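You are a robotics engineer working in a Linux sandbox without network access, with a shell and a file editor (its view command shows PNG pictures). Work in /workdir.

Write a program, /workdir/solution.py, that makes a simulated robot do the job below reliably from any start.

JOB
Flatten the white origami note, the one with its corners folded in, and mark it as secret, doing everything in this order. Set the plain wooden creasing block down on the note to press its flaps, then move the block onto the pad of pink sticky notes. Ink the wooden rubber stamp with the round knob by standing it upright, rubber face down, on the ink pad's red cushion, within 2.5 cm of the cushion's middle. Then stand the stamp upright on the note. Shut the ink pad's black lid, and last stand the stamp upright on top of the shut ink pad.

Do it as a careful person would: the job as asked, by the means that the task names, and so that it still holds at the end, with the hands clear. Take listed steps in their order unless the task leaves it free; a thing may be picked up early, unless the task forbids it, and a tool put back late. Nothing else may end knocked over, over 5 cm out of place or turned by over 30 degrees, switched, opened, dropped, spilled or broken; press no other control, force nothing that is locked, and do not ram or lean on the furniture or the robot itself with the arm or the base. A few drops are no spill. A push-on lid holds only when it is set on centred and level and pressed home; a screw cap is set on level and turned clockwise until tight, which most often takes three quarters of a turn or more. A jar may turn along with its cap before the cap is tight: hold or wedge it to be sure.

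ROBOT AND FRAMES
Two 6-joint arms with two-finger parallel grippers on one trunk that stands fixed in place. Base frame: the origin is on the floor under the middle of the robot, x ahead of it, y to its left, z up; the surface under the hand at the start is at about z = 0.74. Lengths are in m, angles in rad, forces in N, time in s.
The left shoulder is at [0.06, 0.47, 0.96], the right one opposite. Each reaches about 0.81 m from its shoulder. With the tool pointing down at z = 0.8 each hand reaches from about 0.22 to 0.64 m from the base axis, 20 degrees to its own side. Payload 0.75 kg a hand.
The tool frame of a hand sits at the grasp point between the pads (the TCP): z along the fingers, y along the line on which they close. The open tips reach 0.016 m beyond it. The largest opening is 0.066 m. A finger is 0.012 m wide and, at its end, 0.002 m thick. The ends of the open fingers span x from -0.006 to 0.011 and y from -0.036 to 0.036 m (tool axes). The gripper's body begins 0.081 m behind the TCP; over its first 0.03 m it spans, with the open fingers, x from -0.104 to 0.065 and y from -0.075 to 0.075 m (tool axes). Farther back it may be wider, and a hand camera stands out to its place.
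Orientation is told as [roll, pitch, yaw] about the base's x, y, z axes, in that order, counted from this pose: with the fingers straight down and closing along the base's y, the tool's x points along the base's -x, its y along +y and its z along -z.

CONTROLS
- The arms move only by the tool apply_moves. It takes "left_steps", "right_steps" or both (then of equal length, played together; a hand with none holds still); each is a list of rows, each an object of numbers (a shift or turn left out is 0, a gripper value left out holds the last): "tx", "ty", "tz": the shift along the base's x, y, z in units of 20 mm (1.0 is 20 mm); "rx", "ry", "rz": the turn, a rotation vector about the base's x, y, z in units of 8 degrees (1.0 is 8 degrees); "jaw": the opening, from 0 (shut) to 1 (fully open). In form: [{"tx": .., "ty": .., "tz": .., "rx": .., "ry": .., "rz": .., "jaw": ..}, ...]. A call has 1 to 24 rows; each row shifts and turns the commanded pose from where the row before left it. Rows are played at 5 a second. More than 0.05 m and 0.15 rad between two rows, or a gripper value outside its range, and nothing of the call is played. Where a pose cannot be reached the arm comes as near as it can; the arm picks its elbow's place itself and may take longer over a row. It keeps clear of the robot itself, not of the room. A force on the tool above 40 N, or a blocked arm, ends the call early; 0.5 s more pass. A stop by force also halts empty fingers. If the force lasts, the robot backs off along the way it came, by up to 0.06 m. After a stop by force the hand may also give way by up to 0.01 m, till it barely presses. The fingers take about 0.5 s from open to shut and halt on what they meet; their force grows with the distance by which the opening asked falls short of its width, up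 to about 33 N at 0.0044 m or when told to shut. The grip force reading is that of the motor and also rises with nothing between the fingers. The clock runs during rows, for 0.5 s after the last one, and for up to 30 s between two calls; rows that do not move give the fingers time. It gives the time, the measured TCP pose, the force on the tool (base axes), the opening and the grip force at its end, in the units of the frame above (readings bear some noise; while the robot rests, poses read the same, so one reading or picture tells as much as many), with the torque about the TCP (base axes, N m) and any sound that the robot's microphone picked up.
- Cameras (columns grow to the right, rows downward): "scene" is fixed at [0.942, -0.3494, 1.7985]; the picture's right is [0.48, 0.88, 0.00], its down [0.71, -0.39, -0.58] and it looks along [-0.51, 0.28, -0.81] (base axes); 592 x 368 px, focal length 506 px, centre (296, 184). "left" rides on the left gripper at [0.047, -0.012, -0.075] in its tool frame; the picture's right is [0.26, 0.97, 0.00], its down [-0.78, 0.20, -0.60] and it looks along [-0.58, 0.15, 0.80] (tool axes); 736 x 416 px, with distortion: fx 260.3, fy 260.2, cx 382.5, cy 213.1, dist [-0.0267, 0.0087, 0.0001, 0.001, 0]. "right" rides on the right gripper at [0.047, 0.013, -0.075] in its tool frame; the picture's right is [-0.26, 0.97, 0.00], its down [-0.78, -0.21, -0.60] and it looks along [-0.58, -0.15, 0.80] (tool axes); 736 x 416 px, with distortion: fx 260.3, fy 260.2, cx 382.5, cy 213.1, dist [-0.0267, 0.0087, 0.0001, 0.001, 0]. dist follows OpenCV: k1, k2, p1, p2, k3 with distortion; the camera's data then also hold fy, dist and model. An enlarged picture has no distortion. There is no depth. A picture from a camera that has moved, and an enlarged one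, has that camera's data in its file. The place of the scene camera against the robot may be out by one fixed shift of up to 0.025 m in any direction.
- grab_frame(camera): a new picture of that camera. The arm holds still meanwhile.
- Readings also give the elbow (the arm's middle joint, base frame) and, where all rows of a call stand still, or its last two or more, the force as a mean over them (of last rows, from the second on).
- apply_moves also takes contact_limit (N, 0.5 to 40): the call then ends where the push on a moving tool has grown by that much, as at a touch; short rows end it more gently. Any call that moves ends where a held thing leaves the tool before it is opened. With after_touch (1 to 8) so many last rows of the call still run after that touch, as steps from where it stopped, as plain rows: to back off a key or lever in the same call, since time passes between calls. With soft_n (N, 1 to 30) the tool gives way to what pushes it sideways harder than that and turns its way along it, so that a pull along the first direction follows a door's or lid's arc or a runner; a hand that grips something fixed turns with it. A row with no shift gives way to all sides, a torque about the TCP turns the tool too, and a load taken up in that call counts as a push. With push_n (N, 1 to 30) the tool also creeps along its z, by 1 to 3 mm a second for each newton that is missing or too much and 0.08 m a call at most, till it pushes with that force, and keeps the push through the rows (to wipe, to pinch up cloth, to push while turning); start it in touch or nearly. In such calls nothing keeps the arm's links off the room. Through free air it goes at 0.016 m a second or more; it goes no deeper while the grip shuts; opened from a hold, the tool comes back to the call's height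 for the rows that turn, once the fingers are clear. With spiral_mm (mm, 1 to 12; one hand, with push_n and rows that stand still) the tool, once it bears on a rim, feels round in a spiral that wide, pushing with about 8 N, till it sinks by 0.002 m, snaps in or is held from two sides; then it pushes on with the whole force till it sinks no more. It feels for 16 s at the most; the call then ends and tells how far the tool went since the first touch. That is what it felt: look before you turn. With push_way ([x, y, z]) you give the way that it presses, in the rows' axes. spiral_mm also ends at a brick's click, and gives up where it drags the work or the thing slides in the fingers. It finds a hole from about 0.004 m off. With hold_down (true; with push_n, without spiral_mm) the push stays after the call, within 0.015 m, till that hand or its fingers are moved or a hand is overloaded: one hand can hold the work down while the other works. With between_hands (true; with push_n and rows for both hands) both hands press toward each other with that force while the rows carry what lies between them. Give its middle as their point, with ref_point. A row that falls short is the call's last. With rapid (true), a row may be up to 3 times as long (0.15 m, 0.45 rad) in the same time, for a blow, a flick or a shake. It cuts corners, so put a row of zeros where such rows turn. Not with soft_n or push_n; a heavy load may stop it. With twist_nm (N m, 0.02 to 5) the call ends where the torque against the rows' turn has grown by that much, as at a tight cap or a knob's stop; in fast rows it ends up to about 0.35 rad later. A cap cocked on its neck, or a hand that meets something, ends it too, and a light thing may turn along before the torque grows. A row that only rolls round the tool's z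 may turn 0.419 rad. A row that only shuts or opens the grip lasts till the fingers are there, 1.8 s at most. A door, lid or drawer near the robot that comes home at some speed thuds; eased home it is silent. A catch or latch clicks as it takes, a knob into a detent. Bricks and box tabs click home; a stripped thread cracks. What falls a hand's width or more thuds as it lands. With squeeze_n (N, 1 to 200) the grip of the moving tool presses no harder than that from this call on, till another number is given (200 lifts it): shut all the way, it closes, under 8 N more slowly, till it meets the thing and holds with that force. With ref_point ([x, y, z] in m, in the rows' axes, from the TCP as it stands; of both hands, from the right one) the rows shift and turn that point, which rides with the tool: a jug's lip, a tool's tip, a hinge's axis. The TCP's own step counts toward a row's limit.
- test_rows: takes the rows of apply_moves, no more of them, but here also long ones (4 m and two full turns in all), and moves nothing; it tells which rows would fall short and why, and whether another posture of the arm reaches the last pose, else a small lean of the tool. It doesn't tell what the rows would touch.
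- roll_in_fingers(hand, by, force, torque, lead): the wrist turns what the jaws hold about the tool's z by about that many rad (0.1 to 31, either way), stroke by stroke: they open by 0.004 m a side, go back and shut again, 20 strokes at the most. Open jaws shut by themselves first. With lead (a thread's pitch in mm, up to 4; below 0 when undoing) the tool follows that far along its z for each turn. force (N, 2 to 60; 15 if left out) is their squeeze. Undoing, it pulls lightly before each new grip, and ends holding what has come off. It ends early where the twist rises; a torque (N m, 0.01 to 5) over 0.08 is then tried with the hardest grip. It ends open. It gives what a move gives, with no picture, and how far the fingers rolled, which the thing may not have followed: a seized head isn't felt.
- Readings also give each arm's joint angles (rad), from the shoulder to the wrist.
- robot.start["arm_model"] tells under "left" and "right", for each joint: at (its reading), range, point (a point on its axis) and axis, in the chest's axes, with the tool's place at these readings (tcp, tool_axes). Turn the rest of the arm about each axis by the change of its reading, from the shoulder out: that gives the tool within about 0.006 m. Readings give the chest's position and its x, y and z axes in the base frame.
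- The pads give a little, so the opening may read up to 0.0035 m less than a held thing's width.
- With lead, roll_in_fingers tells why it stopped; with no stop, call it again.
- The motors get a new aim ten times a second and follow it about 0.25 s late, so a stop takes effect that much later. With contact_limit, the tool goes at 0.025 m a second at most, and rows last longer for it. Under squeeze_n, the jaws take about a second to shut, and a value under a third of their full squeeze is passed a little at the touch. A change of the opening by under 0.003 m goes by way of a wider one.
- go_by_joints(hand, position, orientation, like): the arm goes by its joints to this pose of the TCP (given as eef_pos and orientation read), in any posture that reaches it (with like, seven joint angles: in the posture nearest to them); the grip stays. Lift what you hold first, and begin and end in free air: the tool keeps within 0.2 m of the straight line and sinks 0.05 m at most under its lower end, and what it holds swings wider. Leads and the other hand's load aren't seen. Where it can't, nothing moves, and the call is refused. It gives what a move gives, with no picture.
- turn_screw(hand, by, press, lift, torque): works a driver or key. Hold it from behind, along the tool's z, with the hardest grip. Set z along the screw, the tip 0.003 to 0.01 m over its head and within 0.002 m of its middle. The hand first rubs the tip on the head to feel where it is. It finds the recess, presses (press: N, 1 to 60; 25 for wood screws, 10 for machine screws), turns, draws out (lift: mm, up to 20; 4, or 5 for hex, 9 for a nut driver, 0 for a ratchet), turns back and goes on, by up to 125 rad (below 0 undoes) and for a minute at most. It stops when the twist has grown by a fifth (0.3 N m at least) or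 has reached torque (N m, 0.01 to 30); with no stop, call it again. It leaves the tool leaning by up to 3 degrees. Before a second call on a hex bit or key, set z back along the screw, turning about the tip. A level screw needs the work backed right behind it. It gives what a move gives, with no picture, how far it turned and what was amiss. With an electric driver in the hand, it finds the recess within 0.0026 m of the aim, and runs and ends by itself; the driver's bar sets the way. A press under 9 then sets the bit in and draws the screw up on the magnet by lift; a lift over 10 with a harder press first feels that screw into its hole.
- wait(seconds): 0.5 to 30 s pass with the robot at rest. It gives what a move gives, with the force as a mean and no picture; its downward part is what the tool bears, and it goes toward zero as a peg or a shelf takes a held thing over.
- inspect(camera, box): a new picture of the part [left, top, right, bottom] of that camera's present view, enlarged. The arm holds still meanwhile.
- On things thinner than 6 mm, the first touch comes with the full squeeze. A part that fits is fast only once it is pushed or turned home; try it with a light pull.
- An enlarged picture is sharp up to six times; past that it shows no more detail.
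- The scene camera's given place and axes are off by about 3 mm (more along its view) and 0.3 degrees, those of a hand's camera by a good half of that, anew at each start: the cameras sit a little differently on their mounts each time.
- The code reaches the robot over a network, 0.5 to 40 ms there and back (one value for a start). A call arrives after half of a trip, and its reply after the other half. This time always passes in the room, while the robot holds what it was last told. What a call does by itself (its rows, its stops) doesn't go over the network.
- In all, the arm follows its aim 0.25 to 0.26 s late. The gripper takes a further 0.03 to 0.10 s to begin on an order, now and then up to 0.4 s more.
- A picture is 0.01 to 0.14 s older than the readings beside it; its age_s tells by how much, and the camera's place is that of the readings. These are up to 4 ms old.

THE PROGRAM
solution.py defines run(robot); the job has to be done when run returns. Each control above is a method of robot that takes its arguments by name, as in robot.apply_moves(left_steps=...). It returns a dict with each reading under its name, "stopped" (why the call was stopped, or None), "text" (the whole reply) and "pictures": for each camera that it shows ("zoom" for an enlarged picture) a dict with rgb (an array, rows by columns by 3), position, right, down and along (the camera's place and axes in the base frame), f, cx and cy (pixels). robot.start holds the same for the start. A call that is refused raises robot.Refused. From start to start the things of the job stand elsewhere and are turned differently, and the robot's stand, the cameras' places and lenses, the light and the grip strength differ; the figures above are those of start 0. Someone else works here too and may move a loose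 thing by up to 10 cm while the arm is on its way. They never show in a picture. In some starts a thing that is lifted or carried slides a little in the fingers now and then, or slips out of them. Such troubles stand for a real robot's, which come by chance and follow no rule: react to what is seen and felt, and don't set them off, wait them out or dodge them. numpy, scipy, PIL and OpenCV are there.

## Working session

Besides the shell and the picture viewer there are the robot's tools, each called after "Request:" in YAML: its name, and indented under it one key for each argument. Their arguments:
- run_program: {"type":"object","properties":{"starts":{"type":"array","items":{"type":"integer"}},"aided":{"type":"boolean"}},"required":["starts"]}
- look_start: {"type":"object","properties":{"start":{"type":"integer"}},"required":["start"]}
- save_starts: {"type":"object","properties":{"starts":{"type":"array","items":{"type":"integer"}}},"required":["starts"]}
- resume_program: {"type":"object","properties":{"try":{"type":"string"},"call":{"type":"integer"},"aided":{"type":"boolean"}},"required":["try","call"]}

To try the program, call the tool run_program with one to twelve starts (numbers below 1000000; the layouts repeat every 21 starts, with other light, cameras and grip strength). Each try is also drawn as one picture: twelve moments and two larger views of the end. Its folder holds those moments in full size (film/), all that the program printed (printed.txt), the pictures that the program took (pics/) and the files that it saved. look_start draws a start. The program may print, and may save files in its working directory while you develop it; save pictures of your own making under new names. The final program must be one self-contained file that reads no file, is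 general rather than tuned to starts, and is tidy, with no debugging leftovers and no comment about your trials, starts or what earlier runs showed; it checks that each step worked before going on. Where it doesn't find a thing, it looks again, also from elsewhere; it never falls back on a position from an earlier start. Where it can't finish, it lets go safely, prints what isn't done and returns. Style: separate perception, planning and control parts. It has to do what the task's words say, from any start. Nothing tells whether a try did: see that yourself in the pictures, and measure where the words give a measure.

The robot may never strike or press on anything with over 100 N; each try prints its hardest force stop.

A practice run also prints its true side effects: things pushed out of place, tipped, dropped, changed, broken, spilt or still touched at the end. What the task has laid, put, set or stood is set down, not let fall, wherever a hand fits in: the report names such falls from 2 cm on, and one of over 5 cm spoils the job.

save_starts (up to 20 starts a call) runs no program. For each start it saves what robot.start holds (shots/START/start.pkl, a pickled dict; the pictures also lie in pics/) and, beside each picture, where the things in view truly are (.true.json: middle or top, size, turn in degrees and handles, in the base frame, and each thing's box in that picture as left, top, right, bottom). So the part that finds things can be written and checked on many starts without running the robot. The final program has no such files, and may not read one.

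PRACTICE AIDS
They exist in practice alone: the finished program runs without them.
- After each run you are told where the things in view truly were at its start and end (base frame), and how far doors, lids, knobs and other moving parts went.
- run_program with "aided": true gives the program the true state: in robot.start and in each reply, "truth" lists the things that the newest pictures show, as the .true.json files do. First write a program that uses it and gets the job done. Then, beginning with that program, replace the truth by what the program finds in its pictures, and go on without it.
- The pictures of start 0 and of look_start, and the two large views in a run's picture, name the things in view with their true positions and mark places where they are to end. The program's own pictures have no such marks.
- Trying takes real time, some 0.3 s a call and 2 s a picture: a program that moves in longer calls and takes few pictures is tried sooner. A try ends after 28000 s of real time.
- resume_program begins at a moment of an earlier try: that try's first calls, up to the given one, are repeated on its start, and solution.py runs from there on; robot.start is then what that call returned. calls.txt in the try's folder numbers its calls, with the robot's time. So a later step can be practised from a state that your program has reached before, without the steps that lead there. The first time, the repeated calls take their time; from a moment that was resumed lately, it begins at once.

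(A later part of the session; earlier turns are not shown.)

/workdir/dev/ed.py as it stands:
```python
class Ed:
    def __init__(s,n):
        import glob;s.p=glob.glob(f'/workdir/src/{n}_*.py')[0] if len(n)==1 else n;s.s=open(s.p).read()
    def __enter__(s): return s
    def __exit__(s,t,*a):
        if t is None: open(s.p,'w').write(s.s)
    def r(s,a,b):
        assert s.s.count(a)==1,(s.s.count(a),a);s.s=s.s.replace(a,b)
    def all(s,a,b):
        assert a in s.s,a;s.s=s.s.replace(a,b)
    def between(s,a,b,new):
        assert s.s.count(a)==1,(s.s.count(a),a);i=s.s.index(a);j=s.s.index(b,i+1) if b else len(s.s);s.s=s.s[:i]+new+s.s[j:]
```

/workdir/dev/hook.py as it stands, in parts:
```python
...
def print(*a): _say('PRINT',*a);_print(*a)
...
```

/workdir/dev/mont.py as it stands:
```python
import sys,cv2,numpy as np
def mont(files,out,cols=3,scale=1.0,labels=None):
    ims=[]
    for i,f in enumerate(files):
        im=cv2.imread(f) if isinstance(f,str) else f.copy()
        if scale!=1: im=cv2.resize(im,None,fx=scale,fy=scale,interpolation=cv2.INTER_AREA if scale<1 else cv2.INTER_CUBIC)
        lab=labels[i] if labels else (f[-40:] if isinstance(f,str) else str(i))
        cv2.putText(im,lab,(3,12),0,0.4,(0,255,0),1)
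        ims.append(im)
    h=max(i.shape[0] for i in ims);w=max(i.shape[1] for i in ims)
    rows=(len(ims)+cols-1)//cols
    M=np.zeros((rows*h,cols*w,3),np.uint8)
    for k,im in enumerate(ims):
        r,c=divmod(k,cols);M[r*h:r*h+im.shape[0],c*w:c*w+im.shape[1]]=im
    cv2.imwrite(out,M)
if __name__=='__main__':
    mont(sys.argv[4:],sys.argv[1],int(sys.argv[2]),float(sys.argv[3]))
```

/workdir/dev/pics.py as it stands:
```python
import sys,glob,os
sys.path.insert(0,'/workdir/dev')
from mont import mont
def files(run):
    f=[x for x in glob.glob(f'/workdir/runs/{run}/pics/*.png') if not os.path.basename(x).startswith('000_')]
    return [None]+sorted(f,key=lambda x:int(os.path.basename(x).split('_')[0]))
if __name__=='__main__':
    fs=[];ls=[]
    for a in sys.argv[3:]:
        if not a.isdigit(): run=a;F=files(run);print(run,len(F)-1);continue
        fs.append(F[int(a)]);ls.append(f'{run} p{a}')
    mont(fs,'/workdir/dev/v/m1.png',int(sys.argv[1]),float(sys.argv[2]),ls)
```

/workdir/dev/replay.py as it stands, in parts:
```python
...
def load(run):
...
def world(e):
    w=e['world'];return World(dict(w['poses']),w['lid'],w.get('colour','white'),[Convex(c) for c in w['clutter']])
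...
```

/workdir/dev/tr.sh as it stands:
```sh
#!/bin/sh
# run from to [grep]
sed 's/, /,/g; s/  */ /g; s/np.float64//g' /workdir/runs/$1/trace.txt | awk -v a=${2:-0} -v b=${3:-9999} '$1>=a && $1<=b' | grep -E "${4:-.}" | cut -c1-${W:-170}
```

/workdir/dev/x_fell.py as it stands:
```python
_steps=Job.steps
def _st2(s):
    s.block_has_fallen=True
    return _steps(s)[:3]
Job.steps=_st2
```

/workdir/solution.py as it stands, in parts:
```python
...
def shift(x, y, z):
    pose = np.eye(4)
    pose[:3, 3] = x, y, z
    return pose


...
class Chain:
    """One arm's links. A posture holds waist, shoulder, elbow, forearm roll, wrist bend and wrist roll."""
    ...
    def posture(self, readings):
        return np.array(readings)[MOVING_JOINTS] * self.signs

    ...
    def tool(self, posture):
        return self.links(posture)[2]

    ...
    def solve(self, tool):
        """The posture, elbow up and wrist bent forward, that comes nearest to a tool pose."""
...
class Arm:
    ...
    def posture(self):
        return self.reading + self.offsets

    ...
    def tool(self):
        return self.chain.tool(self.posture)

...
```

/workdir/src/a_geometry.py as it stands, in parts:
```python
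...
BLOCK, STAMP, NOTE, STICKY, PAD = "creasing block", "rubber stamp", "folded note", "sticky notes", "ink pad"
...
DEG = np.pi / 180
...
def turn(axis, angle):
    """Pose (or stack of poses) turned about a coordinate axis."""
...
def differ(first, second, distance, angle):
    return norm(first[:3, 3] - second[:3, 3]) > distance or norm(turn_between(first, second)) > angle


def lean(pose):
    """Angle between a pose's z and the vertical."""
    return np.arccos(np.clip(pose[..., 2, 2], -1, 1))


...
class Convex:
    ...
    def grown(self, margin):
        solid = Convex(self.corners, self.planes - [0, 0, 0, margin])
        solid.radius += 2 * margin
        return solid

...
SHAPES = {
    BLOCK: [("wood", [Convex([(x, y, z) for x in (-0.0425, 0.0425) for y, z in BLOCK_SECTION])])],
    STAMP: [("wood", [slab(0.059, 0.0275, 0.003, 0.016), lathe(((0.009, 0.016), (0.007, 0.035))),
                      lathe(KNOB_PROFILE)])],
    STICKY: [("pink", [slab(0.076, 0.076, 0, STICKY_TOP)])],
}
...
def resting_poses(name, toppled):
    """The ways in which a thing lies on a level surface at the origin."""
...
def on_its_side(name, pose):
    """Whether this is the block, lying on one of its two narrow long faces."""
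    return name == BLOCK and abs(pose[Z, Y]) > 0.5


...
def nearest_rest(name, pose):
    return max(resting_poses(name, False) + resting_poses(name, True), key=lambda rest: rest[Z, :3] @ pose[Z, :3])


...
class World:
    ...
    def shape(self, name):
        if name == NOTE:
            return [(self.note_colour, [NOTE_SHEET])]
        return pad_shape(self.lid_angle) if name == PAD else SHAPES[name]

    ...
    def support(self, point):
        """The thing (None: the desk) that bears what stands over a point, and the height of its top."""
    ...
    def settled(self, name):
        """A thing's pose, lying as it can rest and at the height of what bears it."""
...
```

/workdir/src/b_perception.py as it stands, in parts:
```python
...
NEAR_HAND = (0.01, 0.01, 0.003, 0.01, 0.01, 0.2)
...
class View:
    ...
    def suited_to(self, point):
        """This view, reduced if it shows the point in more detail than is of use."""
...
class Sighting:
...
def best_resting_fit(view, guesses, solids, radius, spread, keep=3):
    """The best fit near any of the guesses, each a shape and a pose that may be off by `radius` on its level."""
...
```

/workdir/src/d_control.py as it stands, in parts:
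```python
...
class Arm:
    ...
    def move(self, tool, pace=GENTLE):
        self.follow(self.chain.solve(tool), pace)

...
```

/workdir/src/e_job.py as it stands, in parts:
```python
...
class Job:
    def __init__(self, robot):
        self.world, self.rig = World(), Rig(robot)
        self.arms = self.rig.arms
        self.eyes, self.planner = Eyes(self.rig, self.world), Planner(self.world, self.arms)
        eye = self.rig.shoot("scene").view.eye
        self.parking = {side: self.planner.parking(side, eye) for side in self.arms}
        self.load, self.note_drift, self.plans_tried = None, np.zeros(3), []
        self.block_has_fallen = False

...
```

```bash
cd /workdir; grep -n "class Chain" -A75 src/a_geometry.py; ls runs/030_start117/pics | sed -n '150,200p' | tr '\n' ' '; cat dev/upics.py
```

```text
292:class Chain:
293-    """One arm's links. A posture holds waist, shoulder, elbow, forearm roll, wrist bend and wrist roll."""
294-
295-    def __init__(self, model, chest):
296-        point, axis, tcp = np.array(model["point"]), np.array(model["axis"]), np.array(model["tcp"])
297-        upper, fore, hand = point[3] - point[1], point[5] - point[3], tcp - point[5]
298-        self.shoulder = point[1] + chest
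299-        self.upper, self.fore, self.hand = norm(upper), norm(fore), norm(hand)
300-        self.signs = np.sign([axis[0, Z], 1, 1, axis[4] @ fore, 1, axis[6] @ hand])
301-        self.crank = np.arctan2(upper @ np.cross(axis[1], [0, 0, 1]), upper[Z]) - model["at"][1]
302-        self.limits = np.sort(np.array(model["range"])[MOVING_JOINTS] * self.signs[:, None], axis=1)
303-
304-    def posture(self, readings):
305-        return np.array(readings)[MOVING_JOINTS] * self.signs
306-
307-    def links(self, posture):
308-        """Poses of the upper arm (along its z), the forearm (along its x) and the tool."""
309-        q = np.moveaxis(np.asarray(posture), -1, 0)
310-        upper = shift(*self.shoulder) @ turn(Z, q[0]) @ turn(Y, q[1] + self.crank)
311-        fore = upper @ shift(0, 0, self.upper) @ turn(Y, q[2] - self.crank - np.pi / 2)
312-        wrist = fore @ shift(self.fore, 0, 0) @ turn(X, q[3]) @ turn(Y, q[4]) @ turn(X, q[5])
313-        return upper, fore, wrist @ shift(self.hand, 0, 0) @ FLANGE
314-
315-    def tool(self, posture):
316-        return self.links(posture)[2]
317-
318-    def wrist(self, tool):
319-        """The wrist's centre, counted from the shoulder."""
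320-        return tool[..., :3, 3] - self.hand * tool[..., :3, Z] - self.shoulder
321-
322-    def solve(self, tool):
323-        """The posture, elbow up and wrist bent forward, that comes nearest to a tool pose."""
324-        x, y, z = np.moveaxis(self.wrist(tool), -1, 0)
325-        span = np.clip(np.sqrt(x * x + y * y + z * z), 0.05, self.upper + self.fore - 0.004)
326-        at_shoulder = np.arccos((self.upper ** 2 + span ** 2 - self.fore ** 2) / (2 * self.upper * span))
327-        at_elbow = np.arccos((self.upper ** 2 + self.fore ** 2 - span ** 2) / (2 * self.upper * self.fore))
328-        waist = np.arctan2(y, x)
329-        shoulder = np.arctan2(np.hypot(x, y), z) - at_shoulder - self.crank
330-        elbow = np.pi - at_elbow + self.crank
331-        rest = turn(Y, np.pi / 2 - shoulder - elbow) @ turn(Z, -waist) @ tool @ FLANGE.T
332-        return np.stack([waist, shoulder, elbow, np.arctan2(rest[..., 1, 0], -rest[..., 2, 0]),
333-                         np.arccos(np.clip(rest[..., 0, 0], -1, 1)),
334-                         np.arctan2(rest[..., 0, 1], rest[..., 0, 2])], axis=-1)
335-
336-    def solids(self, posture, opening):
337-        """Fingers, hand and arm links as solids."""
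338-        upper, fore, tool = self.links(posture)
339-        thick = (-0.035, 0.035)
340-        return ([solid.moved(tool) for solid in fingers(round(opening * 1000)) + HAND_BODY]
341-                + [box(thick, thick, (-0.1, self.upper + 0.03)).moved(upper),
342-                   box((-0.03, self.fore + 0.02), thick, thick).moved(fore)])
177_scene.png 178_zoom.json 178_zoom.png 179_scene.json 179_scene.png 180_zoom.json 180_zoom.png 182_right.json 182_right.png 184_right.json 184_right.png 187_right.json 187_right.png 191_right.json 191_right.png 194_right.json 194_right.png 195_right.json 195_right.png 196_scene.json 196_scene.png 200_right.json 200_right.png 201_right.json 201_right.png 202_scene.json 202_scene.png 218_scene.json 218_scene.png 219_scene.json 219_scene.png 220_scene.json 220_scene.png 221_zoom.json 221_zoom.png 222_scene.json 222_scene.png 223_zoom.json 223_zoom.png 225_right.json 225_right.png 227_right.json 227_right.png 230_right.json 230_right.png 234_right.json 234_right.png 237_right.json 237_right.png 238_right.json 238_right.png # run t0 t1 [kinds regex] [cols] [width]: pictures of an unaided try -> v/m1.png
import glob,cv2,numpy as np,sys,re
a=sys.argv;r='/workdir/runs/'+a[1];kind=a[4] if len(a)>4 else 'left|right|zoom';n=int(a[5]) if len(a)>5 else 6;W=int(a[6]) if len(a)>6 else 260
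pics=[p for p in sorted(glob.glob(r+'/pics/*.png')) if '/000_' not in p];k=0;t=[]
for l in open(r+'/calls.txt'):
    w=l.split()
    if w[-1] in('grab_frame','inspect'):
        if float(a[2])<float(w[1])<float(a[3]) and re.search(kind,pics[k].split('/')[-1]):
            im=cv2.resize(cv2.imread(pics[k]),(W,int(W*.58)),interpolation=cv2.INTER_AREA);im=(255*(im/255.)**.75).astype(np.uint8);cv2.putText(im,f'{w[1]} c{w[0]} {pics[k][-8:-4]}',(3,14),0,.45,(0,255,0),1);t.append(im)
        k+=1
t+=[t[0]*0]*(-len(t)%n)
cv2.imwrite('/workdir/dev/v/m1.png',np.vstack([np.hstack(t[i:i+n]) for i in range(0,len(t),n)]))
```

```bash
cd /workdir/dev; python3 upics.py 030_start117 236 300 'left|right' 5 300; ls ../runs/030_start117/pics/*.png | wc -l; grep -c -E "grab_frame|inspect" ../runs/030_start117/calls.txt
```

```text
156
153
```

View /workdir/dev/v/m1.png

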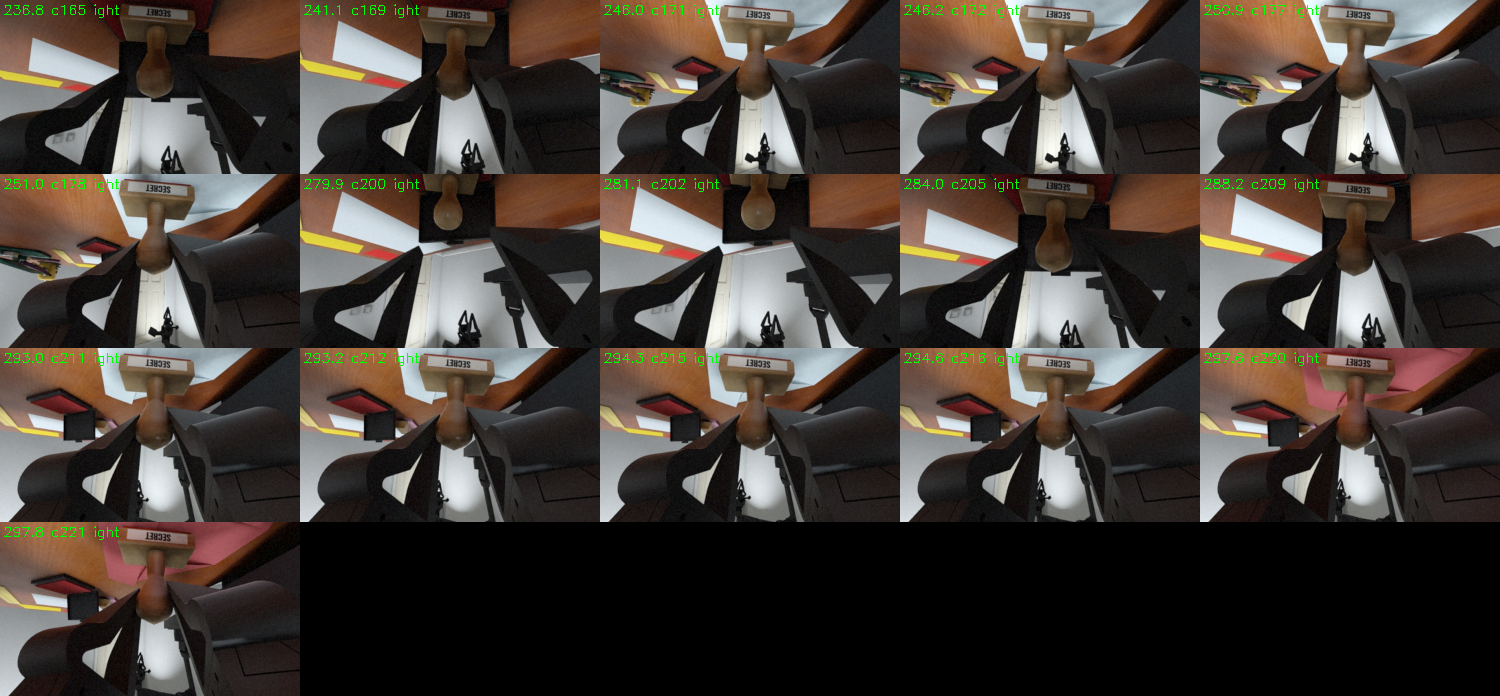

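```bash
cd /workdir; export OPENBLAS_NUM_THREADS=1; cat > dev/t_post.py <<'E'
import sys,glob,json,pickle,numpy as np
sys.path.insert(0,'/workdir')
from solution import *
st=pickle.load(open('/workdir/shots/12/start.pkl','rb'))
ch={s:Chain(st['arm_model'][s],np.array(st['chest position'])) for s in('left','right')}
print(ch['right'].limits)
def pose(j):
    p=shift(*j['position']);p[:3,:3]=Rotation.from_matrix(np.array([j['right'],j['down'],j['along']]).T).as_matrix();return p
cam={s:inv(ch[s].tool(ch[s].posture(st[s+'_joint angles'])))@pose(st['pictures'][s]) for s in ch}
r='/workdir/runs/'+sys.argv[1]
pics=[p for p in sorted(glob.glob(r+'/pics/*.json')) if '/000_' not in p];k=0
for l in open(r+'/calls.txt'):
    w=l.split()
    if w[-1] in('grab_frame','inspect'):
        s=pics[k].split('_')[-1][:-5]
        if float(sys.argv[2])<float(w[1])<float(sys.argv[3]) and s in ch:
            t=pose(json.load(open(pics[k])))@inv(cam[s]);print(w[:2],s,t[:3,3].round(3),ch[s].solve(t).round(2))
        k+=1
E
python3 dev/t_post.py 030_start117 236 300
```

```text
[[-3.05433  3.05433]
 [-1.81514  1.22173]
 [ 0.03491  3.10669]
 [-3.05433  3.05433]
 [-1.8326   2.19911]
 [-3.05433  3.05433]]
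['165', '236.8'] right [ 0.493 -0.001  0.812] [ 0.64  1.02  0.91  0.76  1.   -1.73]
['169', '241.1'] right [ 0.493 -0.     0.839] [ 0.64  0.97  0.91  0.75  1.02 -1.7 ]
['171', '246.0'] right [ 0.29  -0.166  0.84 ] [ 0.7   0.18  2.42  1.73  0.45 -2.56]
['172', '246.2'] right [ 0.29  -0.166  0.84 ] [ 0.7   0.18  2.42  1.73  0.45 -2.56]
['177', '250.9'] right [ 0.297 -0.167  0.821] [ 0.68  0.26  2.44  2.01  0.49 -2.84]
['178', '251.0'] right [ 0.297 -0.167  0.821] [ 0.68  0.26  2.44  2.01  0.49 -2.84]
['200', '279.9'] right [ 0.488 -0.014  0.858] [ 0.63  0.9   0.96  0.73  1.06 -1.71]
['202', '281.1'] right [0.496 0.002 0.85 ] [ 0.64  0.98  0.84  0.73  1.07 -1.67]
['205', '284.0'] right [0.493 0.002 0.813] [ 0.65  1.03  0.87  0.75  1.02 -1.72]
['209', '288.2'] right [0.494 0.002 0.839] [ 0.65  0.98  0.88  0.74  1.04 -1.68]
['211', '293.0'] right [ 0.289 -0.157  0.84 ] [ 0.65  0.24  2.31  1.41  0.61 -2.49]
['212', '293.2'] right [ 0.288 -0.156  0.84 ] [ 0.65  0.24  2.31  1.41  0.61 -2.48]
['215', '294.3'] right [ 0.296 -0.168  0.838] [ 0.59  0.25  2.33  1.43  0.64 -2.55]
['216', '294.6'] right [ 0.296 -0.169  0.838] [ 0.59  0.25  2.33  1.43  0.64 -2.55]
['220', '297.6'] right [ 0.296 -0.167  0.821] [ 0.58  0.32  2.33  1.54  0.67 -2.69]
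['221', '297.8'] right [ 0.296 -0.168  0.822] [ 0.58  0.32  2.33  1.53  0.67 -2.68]
```

```bash
cd /workdir; python3 - <<'E'
import sys;sys.path.insert(0,'dev')
from ed import Ed
with Ed('d') as e:
    e.r("path = np.vstack([self.posture if start is None else start, postures]) - self.offsets","path = np.unwrap(np.vstack([self.posture if start is None else start, postures]), axis=0) - self.offsets")
E
./build.sh dev/x_fell.py; grep -n "def resting_poses" -B3 -A45 src/a_geometry.py; grep -n "BLOCK" src/a_geometry.py
```

```text
1998 solution.py
203-
204-
205-@lru_cache(maxsize=None)
206:def resting_poses(name, toppled):
207-    """The ways in which a thing lies on a level surface at the origin."""
208-    if not toppled:
209-        return [np.eye(4)]
210-    tips = {STAMP: [turn(Z, half) @ tip @ turn(Z, -half) for tip in (turn(X, 89 * DEG), turn(Y, 110 * DEG))
211-                    for half in (0, np.pi)],
212-            BLOCK: [turn(axis, angle * DEG) for axis, angle in ((X, -90), (X, 113), (X, 180), (Y, -90), (Y, 90))]}
213-    return [grounded(name, tip) for tip in tips.get(name, [])]
214-
215-
216-def on_its_side(name, pose):
217-    """Whether this is the block, lying on one of its two narrow long faces."""
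218-    return name == BLOCK and abs(pose[Z, Y]) > 0.5
219-
220-
221-def overturned(name, pose):
222-    """Whether this is the block, lying so that one grasp cannot set it upright."""
223-    return on_its_side(name, pose) or name == BLOCK and lean(pose) > 135 * DEG
224-
225-
226-def nearest_rest(name, pose):
227-    return max(resting_poses(name, False) + resting_poses(name, True), key=lambda rest: rest[Z, :3] @ pose[Z, :3])
228-
229-
230-FULL_OPENING = 0.066
231-TIP_REACH = 0.016
232-FINGER_SECTIONS = ((TIP_REACH, -0.006, 0.006, 0.003), (-0.045, -0.02, 0.02, 0.036), (-0.081, -0.02, 0.02, 0.034))
233-HAND_BODY = [box((-0.03, 0.03), (-0.075, 0.075), (-0.112, -0.081)),
234-             box((-0.104, -0.03), (-0.024, 0.024), (-0.145, -0.081)),
235-             box((-0.035, 0.035), (-0.035, 0.035), (-0.22, -0.112))]
236-HAND_CAMERA = box((0.03, 0.065), (-0.03, 0.03), (-0.105, -0.066))
237-
238-
239-@lru_cache(maxsize=None)
240-def fingers(opening_mm):
241-    """The two fingers in the tool frame."""
242-    return [Convex([(x, side * (opening_mm / 2000 + y), z) for z, low, high, thickness in FINGER_SECTIONS
243-                    for x in (low, high) for y in (0, thickness)]) for side in (-1, 1)]
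244-
245-
246-@dataclass
247-class World:
248-    """What is known about the desk."""
249-    poses: dict = field(default_factory=dict)
250-    lid_angle: float = LID_OPEN
251-    note_colour: str = "white"
17:BLOCK, STAMP, NOTE, STICKY, PAD = "creasing block", "rubber stamp", "folded note", "sticky notes", "ink pad"
19:THINGS = (NOTE, PAD, STICKY, STAMP, BLOCK)
165:BLOCK_SECTION = ((-0.017, 0), (0.017, 0), (0.017, 0.021), (0.014, 0.024), (-0.0055, 0.024), (-0.008, 0.0215))
170:    BLOCK: [("wood", [Convex([(x, y, z) for x in (-0.0425, 0.0425) for y, z in BLOCK_SECTION])])],
212:            BLOCK: [turn(axis, angle * DEG) for axis, angle in ((X, -90), (X, 113), (X, 180), (Y, -90), (Y, 90))]}
218:    return name == BLOCK and abs(pose[Z, Y]) > 0.5
223:    return on_its_side(name, pose) or name == BLOCK and lean(pose) > 135 * DEG
279:        level = self.support(place)[1] if name in (STAMP, BLOCK) else DESK_Z
```

Request:
resume_program:
  try: "030_start121"
  call: 57
  aided: true

```text
start 121: the program ran to its end; ended at 467 s after 252 calls; force stops 0; side effects: none; picture: runs/035_start121/film.png
truly, at the start (base frame, m): creasing block middle [0.484, -0.252, 0.752], turned 49.0 degrees; folded note middle [0.283, -0.17, 0.744], its own corners [[0.296, -0.138, 0.761], [0.279, -0.204, 0.76], [0.257, -0.308, 0.752], [0.327, -0.037, 0.751]], 58% lying open; sticky notes middle [0.474, 0.062, 0.745], turned -112.0 degrees; rubber stamp middle [0.547, -0.142, 0.777], turned -135.0 degrees; ink pad middle [0.576, -0.002, 0.746], turned -155.0 degrees; ink pad lid middle [0.598, -0.047, 0.784], turned to 100.1 degrees (shut 0.0, open 178.0); pencil middle [0.367, -0.452, 0.827], turned -134.0 degrees; colored pencil middle [0.361, -0.458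, 0.826], turned -135.0 degrees; colored pencil middle [0.355, -0.463, 0.827], turned -136.0 degrees; pencil pot middle [0.348, -0.445, 0.788], turned -135.0 degrees; eraser middle [0.319, -0.478, 0.749], turned -79.0 degrees; tape spool middle [0.298, -0.526, 0.784], turned -65.0 degrees; tape roll middle [0.296, -0.522, 0.783], turned -65.0 degrees; tape dispenser middle [0.297, -0.525, 0.768], turned -65.0 degrees; letter sheet middle [0.633, 0.251, 0.74], its own corners [[0.601, 0.425, 0.74], [0.457, 0.264, 0.74], [0.664, 0.077, 0.74], [0.809, 0.238, 0.74]], 100% lying open; pen cap middle [0.251, -0.521, 0.745], turned 157.0 degrees
truly, at the end (base frame, m): creasing block middle [0.478, 0.059, 0.762], turned -156.0 degrees; folded note middle [0.283, -0.17, 0.744], its own corners [[0.296, -0.138, 0.761], [0.279, -0.204, 0.76], [0.257, -0.308, 0.751], [0.327, -0.037, 0.751]], 58% lying open; sticky notes middle [0.475, 0.062, 0.745], turned -112.0 degrees; rubber stamp middle [0.547, -0.142, 0.777], turned -135.0 degrees; ink pad middle [0.576, -0.002, 0.746], turned -155.0 degrees; ink pad lid middle [0.598, -0.047, 0.784], turned to 100.1 degrees (shut 0.0, open 178.0); colored pencil middle [0.355, -0.463, 0.827], turned -136.0 degrees; colored pencil middle [0.361, -0.458, 0.826], turned -135.0 degrees; pencil middle [0.367, -0.452, 0.827], turned -134.0 degrees; tape spool middle [0.298, -0.526, 0.784], turned -65.0 degrees; tape roll middle [0.296, -0.522, 0.783], turned -65.0 degrees; tape dispenser middle [0.297, -0.525, 0.768], turned -65.0 degrees; pencil pot middle [0.348, -0.445, 0.788], turned -135.0 degrees; eraser middle [0.319, -0.478, 0.749], turned -79.0 degrees; black pen middle [0.228, -0.575, 0.745], turned 157.0 degrees; used-up tape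 core middle [0.237, -0.689, 0.749], turned -135.0 degrees
truly, parts that move: ink pad lid turns from 0 (shut) to 178 (open) degrees: 100.1 at the start, 100.1 to 100.1 on the way, 100.1 at the end; crayon case lid turns from 0 (shut) to 115 (open) degrees: -0 at the start, -0 to -0 on the way, -0 at the end; hole punch lever turns from 0 (shut) to 27 (open) degrees: -0 at the start, -0 to -0 on the way, -0 at the end
Trying again, as the creasing block has moved.
Trying again, as the creasing block has moved.
Trying again, as the creasing block has moved.
Trying again, as the creasing block has moved.
Trying again, as the creasing block has moved.
```

```bash
cd /workdir; dev/tr.sh 035_start121 0 470 'MOVED|EVENT|LETGO|PLAN|PRINT|HOOK|SIDE|GRIP|borne|find_in|END' | cut -c1-190
```

```text
 121.9 c31 p22 PLAN creasing block -> folded note right cost 0.0 tilt 0 side 0 x0 
 130.7 c36 p26 SIDE yaw -0 lean 180/180 ['45 32 45 44 0 0','106 67 96 110 53 73']
 130.7 c36 p26 PRINT Trying again,as the creasing block has moved.
 134.3 c39 p28 PLAN creasing block -> folded note right cost 4.2 tilt 150 side -0 x0 STOPOVER [350.0,108.0]
 169.4 c44 p32 SIDE yaw -0 lean 180/180 ['89 77 87 92 24 29','102 76 93 109 53 56']
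 171.6 c49 p36 SIDE yaw -0 lean 180/180 ['93 78 93 89 11 17','102 68 87 110 56 32']
 178.2 c55 p37 GRIP 33.3
 179.9 c57 p38 find_in_hand (38,'right') block 1.05 (s0.99 f0.95 v0.63) err [-3.8,-2.3,20.2] yaw -2 lean 178/180 d [0.4,1.1,-2.4] [-0.9,-1.3,-1.0] 
 186.9 c60 p39 find_in_hand (39,'right') block 0.89 (s0.87 f0.39 v0.61) err [5.5,-19.5,38.5] yaw -106 lean 90/91 d [-0.2,0.1,0.2] [0.2,-0.1,0.8] 
 194.6 c67 p39 borne at [1.9,0.3,-6.0]
 200.8 c75 p43 SIDE yaw 20 lean 90/90 ['0 0 0 0 0 0','0 6 0 1 98 79']
 206.4 c79 p46 PLAN creasing block -> folded note left cost 3.4 tilt 40 side 0 x16 
 212.1 c84 p50 SIDE yaw 20 lean 90/90 ['39 28 35 34 108 91','63 35 61 68 98 76']
 213.8 c89 p54 SIDE yaw 20 lean 90/90 ['34 28 23 35 105 91','75 63 73 73 104 86']
 217.1 c92 p55 PRINT Trying again,as the creasing block has moved.
 224.0 c98 p58 PLAN creasing block -> folded note left cost 4.4 tilt 40 side 0 x0 
 230.1 c103 p62 SIDE yaw 21 lean 90/90 ['39 35 37 40 107 91','66 71 65 62 106 103']
 231.8 c108 p66 SIDE yaw 21 lean 90/90 ['44 40 38 41 108 90','70 66 65 60 104 98']
 239.5 c114 p67 GRIP 28.0
 241.2 c116 p68 find_in_hand (68,'left') block 1.01 (s0.97 f0.67 v0.53) err [6.0,-18.6,48.2] yaw 35 lean 92/90 d [-5.1,-1.4,5.6] [-1.0,-2.4,-1.0] 
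 254.2 c120 p69 find_in_hand (69,'left') block 1.05 (s1.00 f0.85 v0.55) err [-4.9,-0.8,3.4] yaw -1 lean 3/3 d [-0.8,-1.4,-1.0] [-1.6,2.6,-1.2] 
 256.0 c123 p71 LETGO true underside [(-0.1,1)]
 261.3 c127 p71 MOVED creasing block [2.0,-1.0,-9.0] apply_moves
 265.6 c134 p75 SIDE yaw -1 lean 0/0 ['94 68 96 89 34 40','109 90 107 92 39 40']
 265.6 c137 p78 PLAN creasing block -> sticky notes right cost 2.2 tilt 40 side 0 x0 
 279.4 c143 p82 SIDE yaw -1 lean 1/0 ['96 64 98 91 26 24','108 60 103 65 41 47']
 281.4 c148 p86 SIDE yaw -1 lean 0/0 ['96 77 99 95 25 27','110 88 105 61 43 48']
 287.9 c153 p87 GRIP 29.0
 289.6 c155 p88 find_in_hand (88,'right') block 1.03 (s0.97 f0.95 v0.64) err [-4.9,-0.4,-1.8] yaw 1 lean 4/3 d [-1.0,-0.7,-2.0] [-0.9,-2.1,-3.3] 
 297.2 c158 p89 find_in_hand (89,'right') block 1.03 (s0.98 f0.74 v0.61) err [2.0,-5.9,-3.8] yaw -1 lean 3/2 d [-0.6,-0.1,1.6] [-0.2,2.5,2.6] 
 307.1 c169 p92 borne at [-0.8,-0.2,-4.7]
 313.8 c177 p96 SIDE yaw 99 lean 113/0 ['45 87 81 88 41 41','101 73 97 73 56 50']
 321.6 c183 p100 PLAN creasing block -> sticky notes right cost 5.4 tilt 90 side 90 x-24 STOPOVER [340.4,66.0]
 355.0 c189 p104 SIDE yaw 1 lean 0/0 ['103 103 99 87 25 23','103 93 84 92 31 29']
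 355.0 c189 p104 PRINT Trying again,as the creasing block has moved.
 362.9 c192 p105 PLAN creasing block -> sticky notes left cost 0.4 tilt 20 side 0 x0 
 371.2 c197 p109 SIDE yaw -1 lean 0/0 ['103 103 92 89 26 29','98 71 88 87 64 64']
 373.1 c202 p113 SIDE yaw -0 lean 180/0 ['59 69 79 93 23 21','95 85 89 88 54 43']
 373.1 c202 p113 PRINT Trying again,as the creasing block has moved.
 377.9 c206 p115 PLAN creasing block -> sticky notes left cost 2.8 tilt 150 side -0 x0 STOPOVER [360.4,126.0]
 418.2 c211 p119 SIDE yaw -1 lean 0/0 ['103 103 90 89 30 31','98 94 98 83 61 62']
 418.2 c211 p119 PRINT Trying again,as the creasing block has moved.
 423.4 c213 p120 PLAN creasing block -> sticky notes left cost 0.7 tilt 20 side 0 x0 
 433.7 c218 p124 SIDE yaw -0 lean 0/0 ['105 105 95 90 31 30','97 98 100 89 40 45']
 435.6 c223 p128 SIDE yaw -0 lean 0/0 ['95 97 80 93 16 17','99 94 101 90 50 57']
 443.2 c229 p129 GRIP 30.5
 444.6 c231 p130 find_in_hand (130,'left') block 1.05 (s1.00 f0.89 v0.61) err [1.6,1.2,2.8] yaw -0 lean 1/4 d [0.3,-0.2,1.0] [-1.0,-0.8,-0.6] 
 445.6 c233 p131 find_in_hand (131,'left') block 1.01 (s0.96 f0.88 v0.62) err [1.6,2.0,2.7] yaw 0 lean 1/3 d [0.2,-0.5,1.0] [-0.5,-0.1,-0.3] 
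 454.9 c242 p132 borne at [3.9,-2.0,-0.8]
 462.0 c250 p136 SIDE yaw -0 lean 0/0 ['94 98 76 95 12 14','103 98 98 85 52 47']
 467.3 c252 p137 END cpu 184 331 MB
```

```bash
cd /workdir; sed -n 80,120p dev/hook.py; cat dev/tr.sh; ls runs/035_start121; grep -l "SIDE" runs/*/trace.txt; ls dev/*.py
```

```text
def run(robot):
    for t in robot.start.get('truth',[]): _T[t['name']]=t
    try: _run(robot)
    except Exception: print(_tb.format_exc())
    _say('END',f'cpu {_tm.process_time():.0f}',__import__('resource').getrusage(0).ru_maxrss//1024,'MB')
    open('trace.txt','w').write('\n'.join(_F)+'\n')
    _pk.dump(dict(log=[{k:v for k,v in e.items() if k!='rgb'} for e in _L],start={k:v for k,v in robot.start.items() if k!='pictures'}),open('log.pkl','wb'))
#!/bin/sh
# run from to [grep]
sed 's/, /,/g; s/  */ /g; s/np.float64//g' /workdir/runs/$1/trace.txt | awk -v a=${2:-0} -v b=${3:-9999} '$1>=a && $1<=b' | grep -E "${4:-.}" | cut -c1-${W:-170}
calls.txt
film
film.png
log.pkl
pics
printed.txt
solution.py
trace.txt
runs/026_start66/trace.txt
runs/027_start72/trace.txt
runs/028_start77/trace.txt
runs/028_start78/trace.txt
runs/034_start121/trace.txt
runs/035_start121/trace.txt
dev/an1.py
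dev/an2.py
dev/an3.py
dev/an4.py
dev/col.py
dev/common.py
dev/ed.py
dev/final_029.py
dev/force.py
dev/fric.py
dev/fric2.py
dev/fric3.py
dev/fric4.py
dev/herr.py
dev/hook.py
dev/jfit.py
dev/kin0.py
dev/mark.py
dev/mont.py
dev/pics.py
dev/replay.py
dev/shape.py
dev/t_black.py
dev/t_cal.py
dev/t_lid2.py
dev/t_lid3.py
dev/t_lie.py
dev/t_lie2.py
dev/t_mem.py
dev/t_plan.py
dev/t_post.py
dev/t_pot.py
dev/t_pot2.py
dev/t_pot3.py
dev/t_right.py
dev/t_scene.py
dev/t_shift.py
dev/t_shift2.py
dev/t_str.py
dev/t_tmp.py
dev/upics.py
dev/verify.py
dev/verify2.py
dev/vis0.py
dev/x_creep.py
dev/x_dab.py
dev/x_dab2.py
dev/x_drop.py
dev/x_fell.py
dev/x_knob.py
dev/x_note.py
dev/x_skew.py
```

```bash
cd /workdir; cat dev/replay.py; cat dev/common.py | head -50; python3 - <<'E'
import pickle,glob
for r in sorted(glob.glob('/workdir/runs/0[23]*/log.pkl')):
    L=pickle.load(open(r,'rb'))['log']
    sh={e['id']:e for e in L if e['kind']=='shot'}
    t=[sh[e['view']['id']]['truth'].get('creasing block',{}).get('tilt') for e in L if e['kind']=='track' and e['name']=='creasing block' and sh[e['view']['id']]['camera']!='scene']
    if any(x and x>30 for x in t): print(r.split('/')[-2],t)
E
```

```text
from common import *
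import pics
from PIL import Image
def load(run):
    D=pickle.load(open(f'/workdir/runs/{run}/log.pkl','rb'));F=pics.files(run)
    shots={e['id']:e for e in D['log'] if e['kind']=='shot'}
    def view(v):
        s=shots[v['id']];f=F[v['id']];j=json.load(open(f[:-4]+'.json'))
        rgb=np.array(Image.open(f).convert('RGB'))
        j=j.get('camera',j) if isinstance(j.get('camera'),dict) else j
        V=View.from_picture(dict(j,rgb=rgb),[]);V.pose=v['pose'];V.robot_parts=[]
        for c,p,r in v['parts']:
            x=Convex(c,p);x.radius=r;V.robot_parts.append(x)
        return V
    return D,shots,view
def world(e):
    w=e['world'];return World(dict(w['poses']),w['lid'],w.get('colour','white'),[Convex(c) for c in w['clutter']])
if __name__=='__main__':
    ims=[];ls=[]
    for a in sys.argv[3:]:
        if not a.isdigit(): run=a;D,shots,view=load(run);continue
        es=[e for e in D['log'] if 'view' in e and e['view']['id']==int(a)]
        V=view(es[0]['view']);im=bgr(V)
        for e in es:
            w=world(e);draw(im,V,w.shape(e['name']),e['res'][0],solids=w.solids(without=(e['name'],NOTE)))
        f=f'/tmp/r{len(ims)}.png';cv2.imwrite(f,im);ims.append(f);ls.append(f'{run} p{a}')
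    mont(ims,'/workdir/dev/v/m1.png',int(sys.argv[1]),float(sys.argv[2]),ls)
import glob,json,pickle,sys,types,time
import numpy as np,cv2
sys.path.insert(0,'/workdir/dev')
from mont import mont
S=types.ModuleType('sol');sys.modules['sol']=S
for f in sorted(glob.glob('/workdir/src/*.py')): exec(compile(open(f).read(),f,'exec'),S.__dict__)
from sol import *
np.set_printoptions(precision=2,suppress=True,linewidth=220)
def true_pose(t):
    if 'own_corners' in t:
        oc=np.array(t['own_corners']);x=oc[2]-oc[3];yaw=np.arctan2(x[1],x[0]);m=(oc[2]+oc[3])/2
        if (np.array(t['centre'])-m)@turn(Z,yaw)[:3,1]<0: yaw+=np.pi
        return shift(m[0],m[1],0.74)@turn(Z,yaw)@shift(0,.001,0)
    return shift(t['centre'][0],t['centre'][1],t['foot_top_z'][0])@turn(Z,t['yaw']*DEG)
def shot(s):
    st=pickle.load(open(f'/workdir/shots/{s}/start.pkl','rb'));T={}
    for c in ['scene','left','right']:
        for t in json.load(open(f'/workdir/shots/{s}/pics/000_{c}.true.json'))['things']: T.setdefault(t['name'],t)
    return st,T
def chains(st): return {h:Chain(st['arm_model'][h],np.array(st['chest position'])) for h in('left','right')}
def parts(C,r,m=0.012): return [x.grown(m) for h in C for x in C[h].solids(C[h].posture(r[h+'_joint angles']),r[h+'_opening'])]
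def bgr(v,g=0.7): return (255*(v.rgb[...,::-1]/255.)**g).astype(np.uint8).copy()
def draw(im,v,shape,pose,col=(0,255,0),k=1,solids=None,n=120):
    for _,P,N in outline(v,shape,pose,n):
        W=carry(pose,P);sh=v.shows(W,solids) if solids is not None else v.frames(W)
        for u in v.project(W[sh]): cv2.circle(im,tuple(np.round((u+.5)*k-.5).astype(int)),1,col,-1)
def yawerr(a,b,sym=360): return (np.degrees(turn_between(b,a)[2])+sym/2)%sym-sym/2
024_start66 [0, 0, 0, 90, 90, 90, 90, 90, 90, 90, 90]
026_start66 [90, 90, 90, 90, 90, 90, 90, 90, 90, 90, 0, 0, 0, 0, 0, 0, 0, 0, 0]
027_start72 [0, 0, 0, 90, 90, 90, 90, 90, 0, 0, 0, 0, 0, 0, 0, 0, 0, 0, 0, 0, 0]
034_start121 [180, 180, 180, 180, 180]
035_start121 [180, 180, 180, 180, 90, 90, 90, 90, 90, 90, 90, 0, 0, 0, 0, 0, 0, 0, 0, 0, 0, 0, 0, 0]
```

```bash
cd /workdir/dev; export OPENBLAS_NUM_THREADS=1; cat > t_side.py <<'E'
from replay import *
R=resting_poses(BLOCK,False)+resting_poses(BLOCK,True)
out=[]
runs=[r.split('/')[-2] for r in sorted(glob.glob('/workdir/runs/0[23]*/log.pkl'))]
for run in runs[int(sys.argv[1])::2]:
    D,shots,view=load(run)
    sv=[e['view'] for e in D['log'] if 'view' in e and shots[e['view']['id']]['camera']=='scene'][-1]
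    serr=inv(shots[sv['id']]['read_pose'])@sv['pose']
    for e in D['log']:
        if e['kind']!='track' or e['name']!=BLOCK: continue
        i=e['view']['id'];s=shots[i]
        if s['camera']=='scene' or BLOCK not in s['truth'] or not Sighting(*e['res']).sure: continue
        w=world(e);w.poses[BLOCK]=e['res'][0]
        pose,solids=w.settled(BLOCK),w.solids(without=(BLOCK,NOTE));place=pose@inv(nearest_rest(BLOCK,pose))
        vs=[view(e['view'])]
        if i+3 in shots and shots[i+2]['camera']=='scene' and shots[i+2]['focal']>600 and shots[i+3]['camera']==s['camera'] and np.allclose(shots[i+3]['read_pose'],s['read_pose'],atol=1e-3):
            vs.append(view(dict(id=i+2,pose=shots[i+2]['read_pose']@serr,parts=e['view']['parts'])))
            vs[1].robot_parts=[p.grown(.006) for p in vs[1].robot_parts]
        vs=[v.suited_to(pose[:3,3]) for v in vs]
        A=np.array([[[ (lambda g:(g.score,g.support,g.fill,g.shown))(best_resting_fit(v,[(SHAPES[BLOCK],place@turn(Z,h)@r)],solids,.015,NEAR_HAND)) for v in vs] for h in(0,np.pi)] for r in R])
        cur=int(np.argmax([r[2,:3]@pose[2,:3] for r in R]))
        out.append((run,i,s['truth'][BLOCK]['tilt'],cur,A,w.support(pose[:3,3])[0]))
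pickle.dump(out,open(f'/tmp/side{sys.argv[1]}.pkl','wb'))
E
(timeout 550 python3 t_side.py 0 & timeout 550 python3 t_side.py 1; wait); python3 - <<'E'
import pickle,numpy as np
O=pickle.load(open('/tmp/side0.pkl','rb'))+pickle.load(open('/tmp/side1.pkl','rb'))
print(len(O))
m=[]
for run,i,t,cur,A,sup in O:
    h=A[:,:,0,0].max(1)
    if t<30: m.append((h[1:].max()-h[0],h[1:].argmax()+1,sup))
    if t>30 or h[1:].max()-h[0]>0.04: print(run,i,t,cur,sup,(h*100).round().astype(int),(A[:,:,1,1].max(1)*100).round().astype(int) if A.shape[2]>1 else '',A[cur,0,:,3].round(2))
print(np.percentile([x[0] for x in m],[50,75,90,95,99]))
E
```

```text
Traceback (most recent call last):
  File "/workdir/dev/t_side.py", line 7, in <module>
    sv=[e['view'] for e in D['log'] if 'view' in e and shots[e['view']['id']]['camera']=='scene'][-1]
       ~~~~~~~~~~~~~~~~~~~~~~~~~~~~~~~~~~~~~~~~~~~~~~~~~~~~~~~~~~~~~~~~~~~~~~~~~~~~~~~~~~~~~~~~~~^^^^
IndexError: list index out of range
Traceback (most recent call last):
  File "<stdin>", line 2, in <module>
FileNotFoundError: [Errno 2] No such file or directory: '/tmp/side0.pkl'
```

```bash
cd /workdir/dev; export OPENBLAS_NUM_THREADS=1; python3 - <<'E'
s=open('t_side.py').read()
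s=s.replace("=='scene'][-1]\n","=='scene']\n    if not sv: continue\n    sv=sv[-1]\n")
open('t_side.py','w').write(s)
E
timeout 550 python3 t_side.py 0; cat > /tmp/ev.py <<'E'
import pickle,numpy as np
O=pickle.load(open('/tmp/side0.pkl','rb'))+pickle.load(open('/tmp/side1.pkl','rb'))
print(len(O))
m=[]
for run,i,t,cur,A,sup in O:
    h=A[:,:,0,0].max(1)
    if t<30: m.append((h[1:].max()-h[0],h[1:].argmax()+1,sup))
    if t>30 or h[1:].max()-h[0]>0.03: print(run[:3],run[9:],i,t,cur,str(sup)[:4],*(h*100).round().astype(int),'|',*(A[:,:,1,1].max(1)*100).round().astype(int) if A.shape[2]>1 else '',A[cur,0,:,3].round(2))
print(np.percentile([x[0] for x in m],[50,75,90,95,99]))
E
python3 /tmp/ev.py
```

```text
273
023 52 41 0 0 stic 86 100 106 92 43 62 | [0.99]
023 60 37 0 0 stic 77 92 103 85 36 60 | [0.99]
024 66 27 90 1 None 78 109 68 77 47 51 | [0.99]
024 66 28 90 1 None 84 109 73 82 60 54 | [0.99]
024 66 29 90 1 None 90 109 92 61 60 62 | [0.99]
024 66 36 90 1 fold 85 109 86 56 46 43 | [0.99]
024 66 40 90 1 fold 66 105 69 53 50 52 | [0.57]
024 66 41 90 1 fold 98 107 96 54 57 57 | [0.75]
024 66 42 90 1 fold 81 105 66 73 0 0 | [0.99]
024 66 46 90 1 stic 67 102 74 56 20 16 | [0.43]
027 71 25 0 0 None 75 83 76 88 32 42 | [0.81]
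028 78 33 0 0 fold 86 102 106 91 31 39 | [0.99]
034 121 23 180 0 None 105 66 98 110 53 71 | 98 85 100 98 0 0 [0.99 0.21]
034 121 29 180 3 None 101 68 91 109 52 54 | 85 71 82 87 24 12 [0.99 0.46]
034 121 35 180 3 None 101 71 90 109 52 55 | 83 71 81 85 25 20 [0.99 0.44]
034 121 39 180 3 None 103 75 86 109 31 33 | 90 74 89 87 11 25 [0.99 0.4 ]
034 121 43 180 3 None 97 87 85 110 24 13 | [0.99]
023 61 40 0 0 stic 85 103 103 68 49 58 | [0.99]
024 69 27 0 0 fold 101 85 106 65 37 40 | [0.99]
026 66 29 90 0 None 79 110 73 78 56 53 | [0.99]
026 66 32 90 0 None 80 106 82 59 42 32 | [0.98]
026 66 39 90 0 fold 87 110 84 56 47 50 | [0.99]
026 66 47 90 1 fold 84 109 85 57 44 52 | [0.99]
026 66 48 90 1 fold 80 110 83 57 57 53 | [0.99]
026 66 49 90 1 fold 90 110 95 66 50 54 | [0.99]
027 72 24 90 1 None 104 103 87 85 31 31 | [0.79]
027 72 36 90 1 None 72 109 73 71 48 48 | [0.99]
027 72 37 90 1 None 97 110 99 67 55 60 | [0.99]
027 72 38 90 1 None 100 109 103 83 59 55 | [0.99]
027 72 64 0 0 fold 93 72 96 89 46 48 | [0.99]
027 72 68 0 0 fold 82 76 85 65 41 37 | [0.99]
027 74 37 0 0 fold 85 89 78 76 42 39 | [0.99]
027 74 38 0 0 fold 79 95 89 63 35 33 | [0.99]
027 74 39 0 0 fold 93 98 98 77 21 28 | [0.99]
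028 77 22 0 0 None 98 78 102 95 37 40 | [0.99]
028 79 24 0 0 None 89 97 100 69 32 37 | [0.99]
035 121 23 180 0 None 105 66 98 110 54 72 | 100 87 100 96 0 0 [0.99 0.19]
035 121 29 180 3 None 103 74 92 110 52 55 | 85 72 83 87 22 28 [0.99 0.49]
035 121 33 180 3 None 102 68 86 110 55 42 | 90 74 90 86 9 23 [0.99 0.39]
035 121 37 180 3 None 90 86 85 110 17 13 | [0.99]
035 121 40 90 4 None 0 6 0 1 99 80 | 24 25 44 24 0 35 [0.31 0.  ]
035 121 47 90 4 None 65 35 64 66 100 78 | [0.99]
035 121 51 90 4 None 79 61 75 74 105 87 | 31 23 20 31 96 82 [0.99 0.97]
035 121 55 90 4 None 70 61 64 46 96 83 | [0.99]
035 121 59 90 4 None 64 76 64 58 107 102 | 34 28 30 34 99 82 [0.84 0.99]
035 121 63 90 4 None 60 67 66 60 104 100 | 38 34 32 36 99 81 [0.99 0.96]
035 121 67 90 4 None 61 78 53 65 77 89 | [0.94]
035 121 121 0 0 stic 98 95 101 88 39 47 | [0.99]
[-0.04358297 -0.0135702   0.0104313   0.03109868  0.19106192]
```

```bash
cd /workdir; python3 - <<'E'
import sys;sys.path.insert(0,'dev')
from ed import Ed
with Ed('b') as e:
    e.r("""            doubt = 0.03 * (lean(rest) > 0) + 0.03 * differ(guesses[0][1], pose, 0.02, 25 * DEG)
            rated.append((np.mean([part.score for part in seen]) - doubt, max(seen, key=lambda part: part.score).pose))
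""","""            support = np.average([part.support for part in seen], weights=[part.shown ** 2 + 0.01 for part in seen])
            doubt = 0.02 * (lean(rest) > 0) + 0.02 * differ(guesses[0][1], pose, 0.02, 25 * DEG)
            rated.append((support - doubt, max(seen, key=lambda part: part.score).pose))
""")
with Ed('e') as e:
    e.r("""        if on_its_side(load.name, pose):
            load.arm.move(load.arm.tool @ shift(0, 0, -0.04))
""","""        if load.name == BLOCK:
            self.block_may_be_tipped = lean(pose) > 25 * DEG
""")
    e.r("Locate a thing; of a block that has fallen, a hand nearby also checks which face is up.","Locate a thing; of a block that may be tipped, a hand nearby also checks which face is up.")
E
sed -i 's/block_has_fallen/block_may_be_tipped/' src/e_job.py dev/x_fell.py; ./build.sh dev/x_fell.py; grep -n "PRINT\|SIDE" runs/027_start72/trace.txt | head -5; grep -n "PRINT\|EVENT" runs/024_start66/trace.txt | head -5
```

```text
1999 solution.py
35:  57.9 c41 p23 PRINT Trying again, as a move was stopped in row 7 (right hand): the held thing left the tool.
49:  60.7 c53 p33 SIDE err [-5.7, -4.5, 15.1] yaw -0 lean 90/90
75: 102.2 c83 p44 SIDE err [3.2, -0.5, -2.0] yaw 0 lean 0/0
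92: 137.3 c104 p51 PRINT Trying again, as TEST DROP 3 [0.417, -0.186, 0.752] tilt 0.
95: 138.9 c109 p55 SIDE err [3.6, 4.6, 4.4] yaw -0 lean 0/0
34:  68.1 c39 p22 PRINT Trying again, as the creasing block is not held properly.
35:  68.8 c40 p22 EVENT [] stopped in row 1 (right hand): the held thing left the tool; the commanded pose is now the measured one
36:  68.8 c40 p22 PRINT Trying again, as a move was stopped in row 1 (right hand): the held thing left the tool.
177: 237.3 c193 p83 EVENT [('heard', 'thud')] None
```

```bash
cd /workdir; dev/tr.sh 027_start72 55 66 'mv|jaw|PLAN|SIDE' | cut -c1-110; dev/tr.sh 024_start66 66 78 'mv|jaw|PLAN|SIDE' | cut -c1-110
```

```text
 55.8 c39 p22 mv r by [0.2,1.3,32.6] miss [0.9,0.8,0.3] 0.2 z 64.1 F [2.0,1.0,-9.0] op 29.3
 59.2 c42 p23 mv r by [0.0,-0.0,50.2] miss [2.3,1.1,4.0] 0.9 z 124.0 F [-1.8,0.1,-8.1] op 0.0
 60.7 c43 p23 jaw r 0.066 -> 66.1 0.0 drift [1.1,0.1,2.7]
 60.7 c53 p33 SIDE err [-5.7,-4.5,15.1] yaw -0 lean 90/90
 60.7 c55 p35 PLAN creasing block -> folded note right cost 0.8 tilt 90 side 90 x0 STOPOVER [435.8,-463.4]
 68.1 c39 p22 mv r by [-1.3,0.6,35.6] miss [-2.1,-1.0,0.6] 0.5 z 64.5 F [-2.9,-2.0,-8.6] op 0.0
 70.2 c41 p22 mv r by [0.0,0.0,53.9] miss [1.4,0.9,4.1] 1.1 z 124.1 F [-2.6,-1.5,-9.5] op 0.0
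 71.7 c42 p22 jaw r 0.066 -> 65.9 0.0 drift [-0.6,0.5,1.5]
 71.7 c46 p26 PLAN creasing block -> folded note right cost 0.1 tilt 90 side -90 x-0 
 76.3 c47 p26 mv r by [24.1,3.6,-5.6] miss [0.4,-1.5,-1.5] 0.4 z 118.5 F [-15.0,-6.4,1.1] op 65.9
 77.8 c49 p27 mv r by [-1.5,1.2,-59.9] miss [4.1,-0.1,0.6] 0.3 z 59.2 F [4.3,1.4,5.8] op 65.9
```

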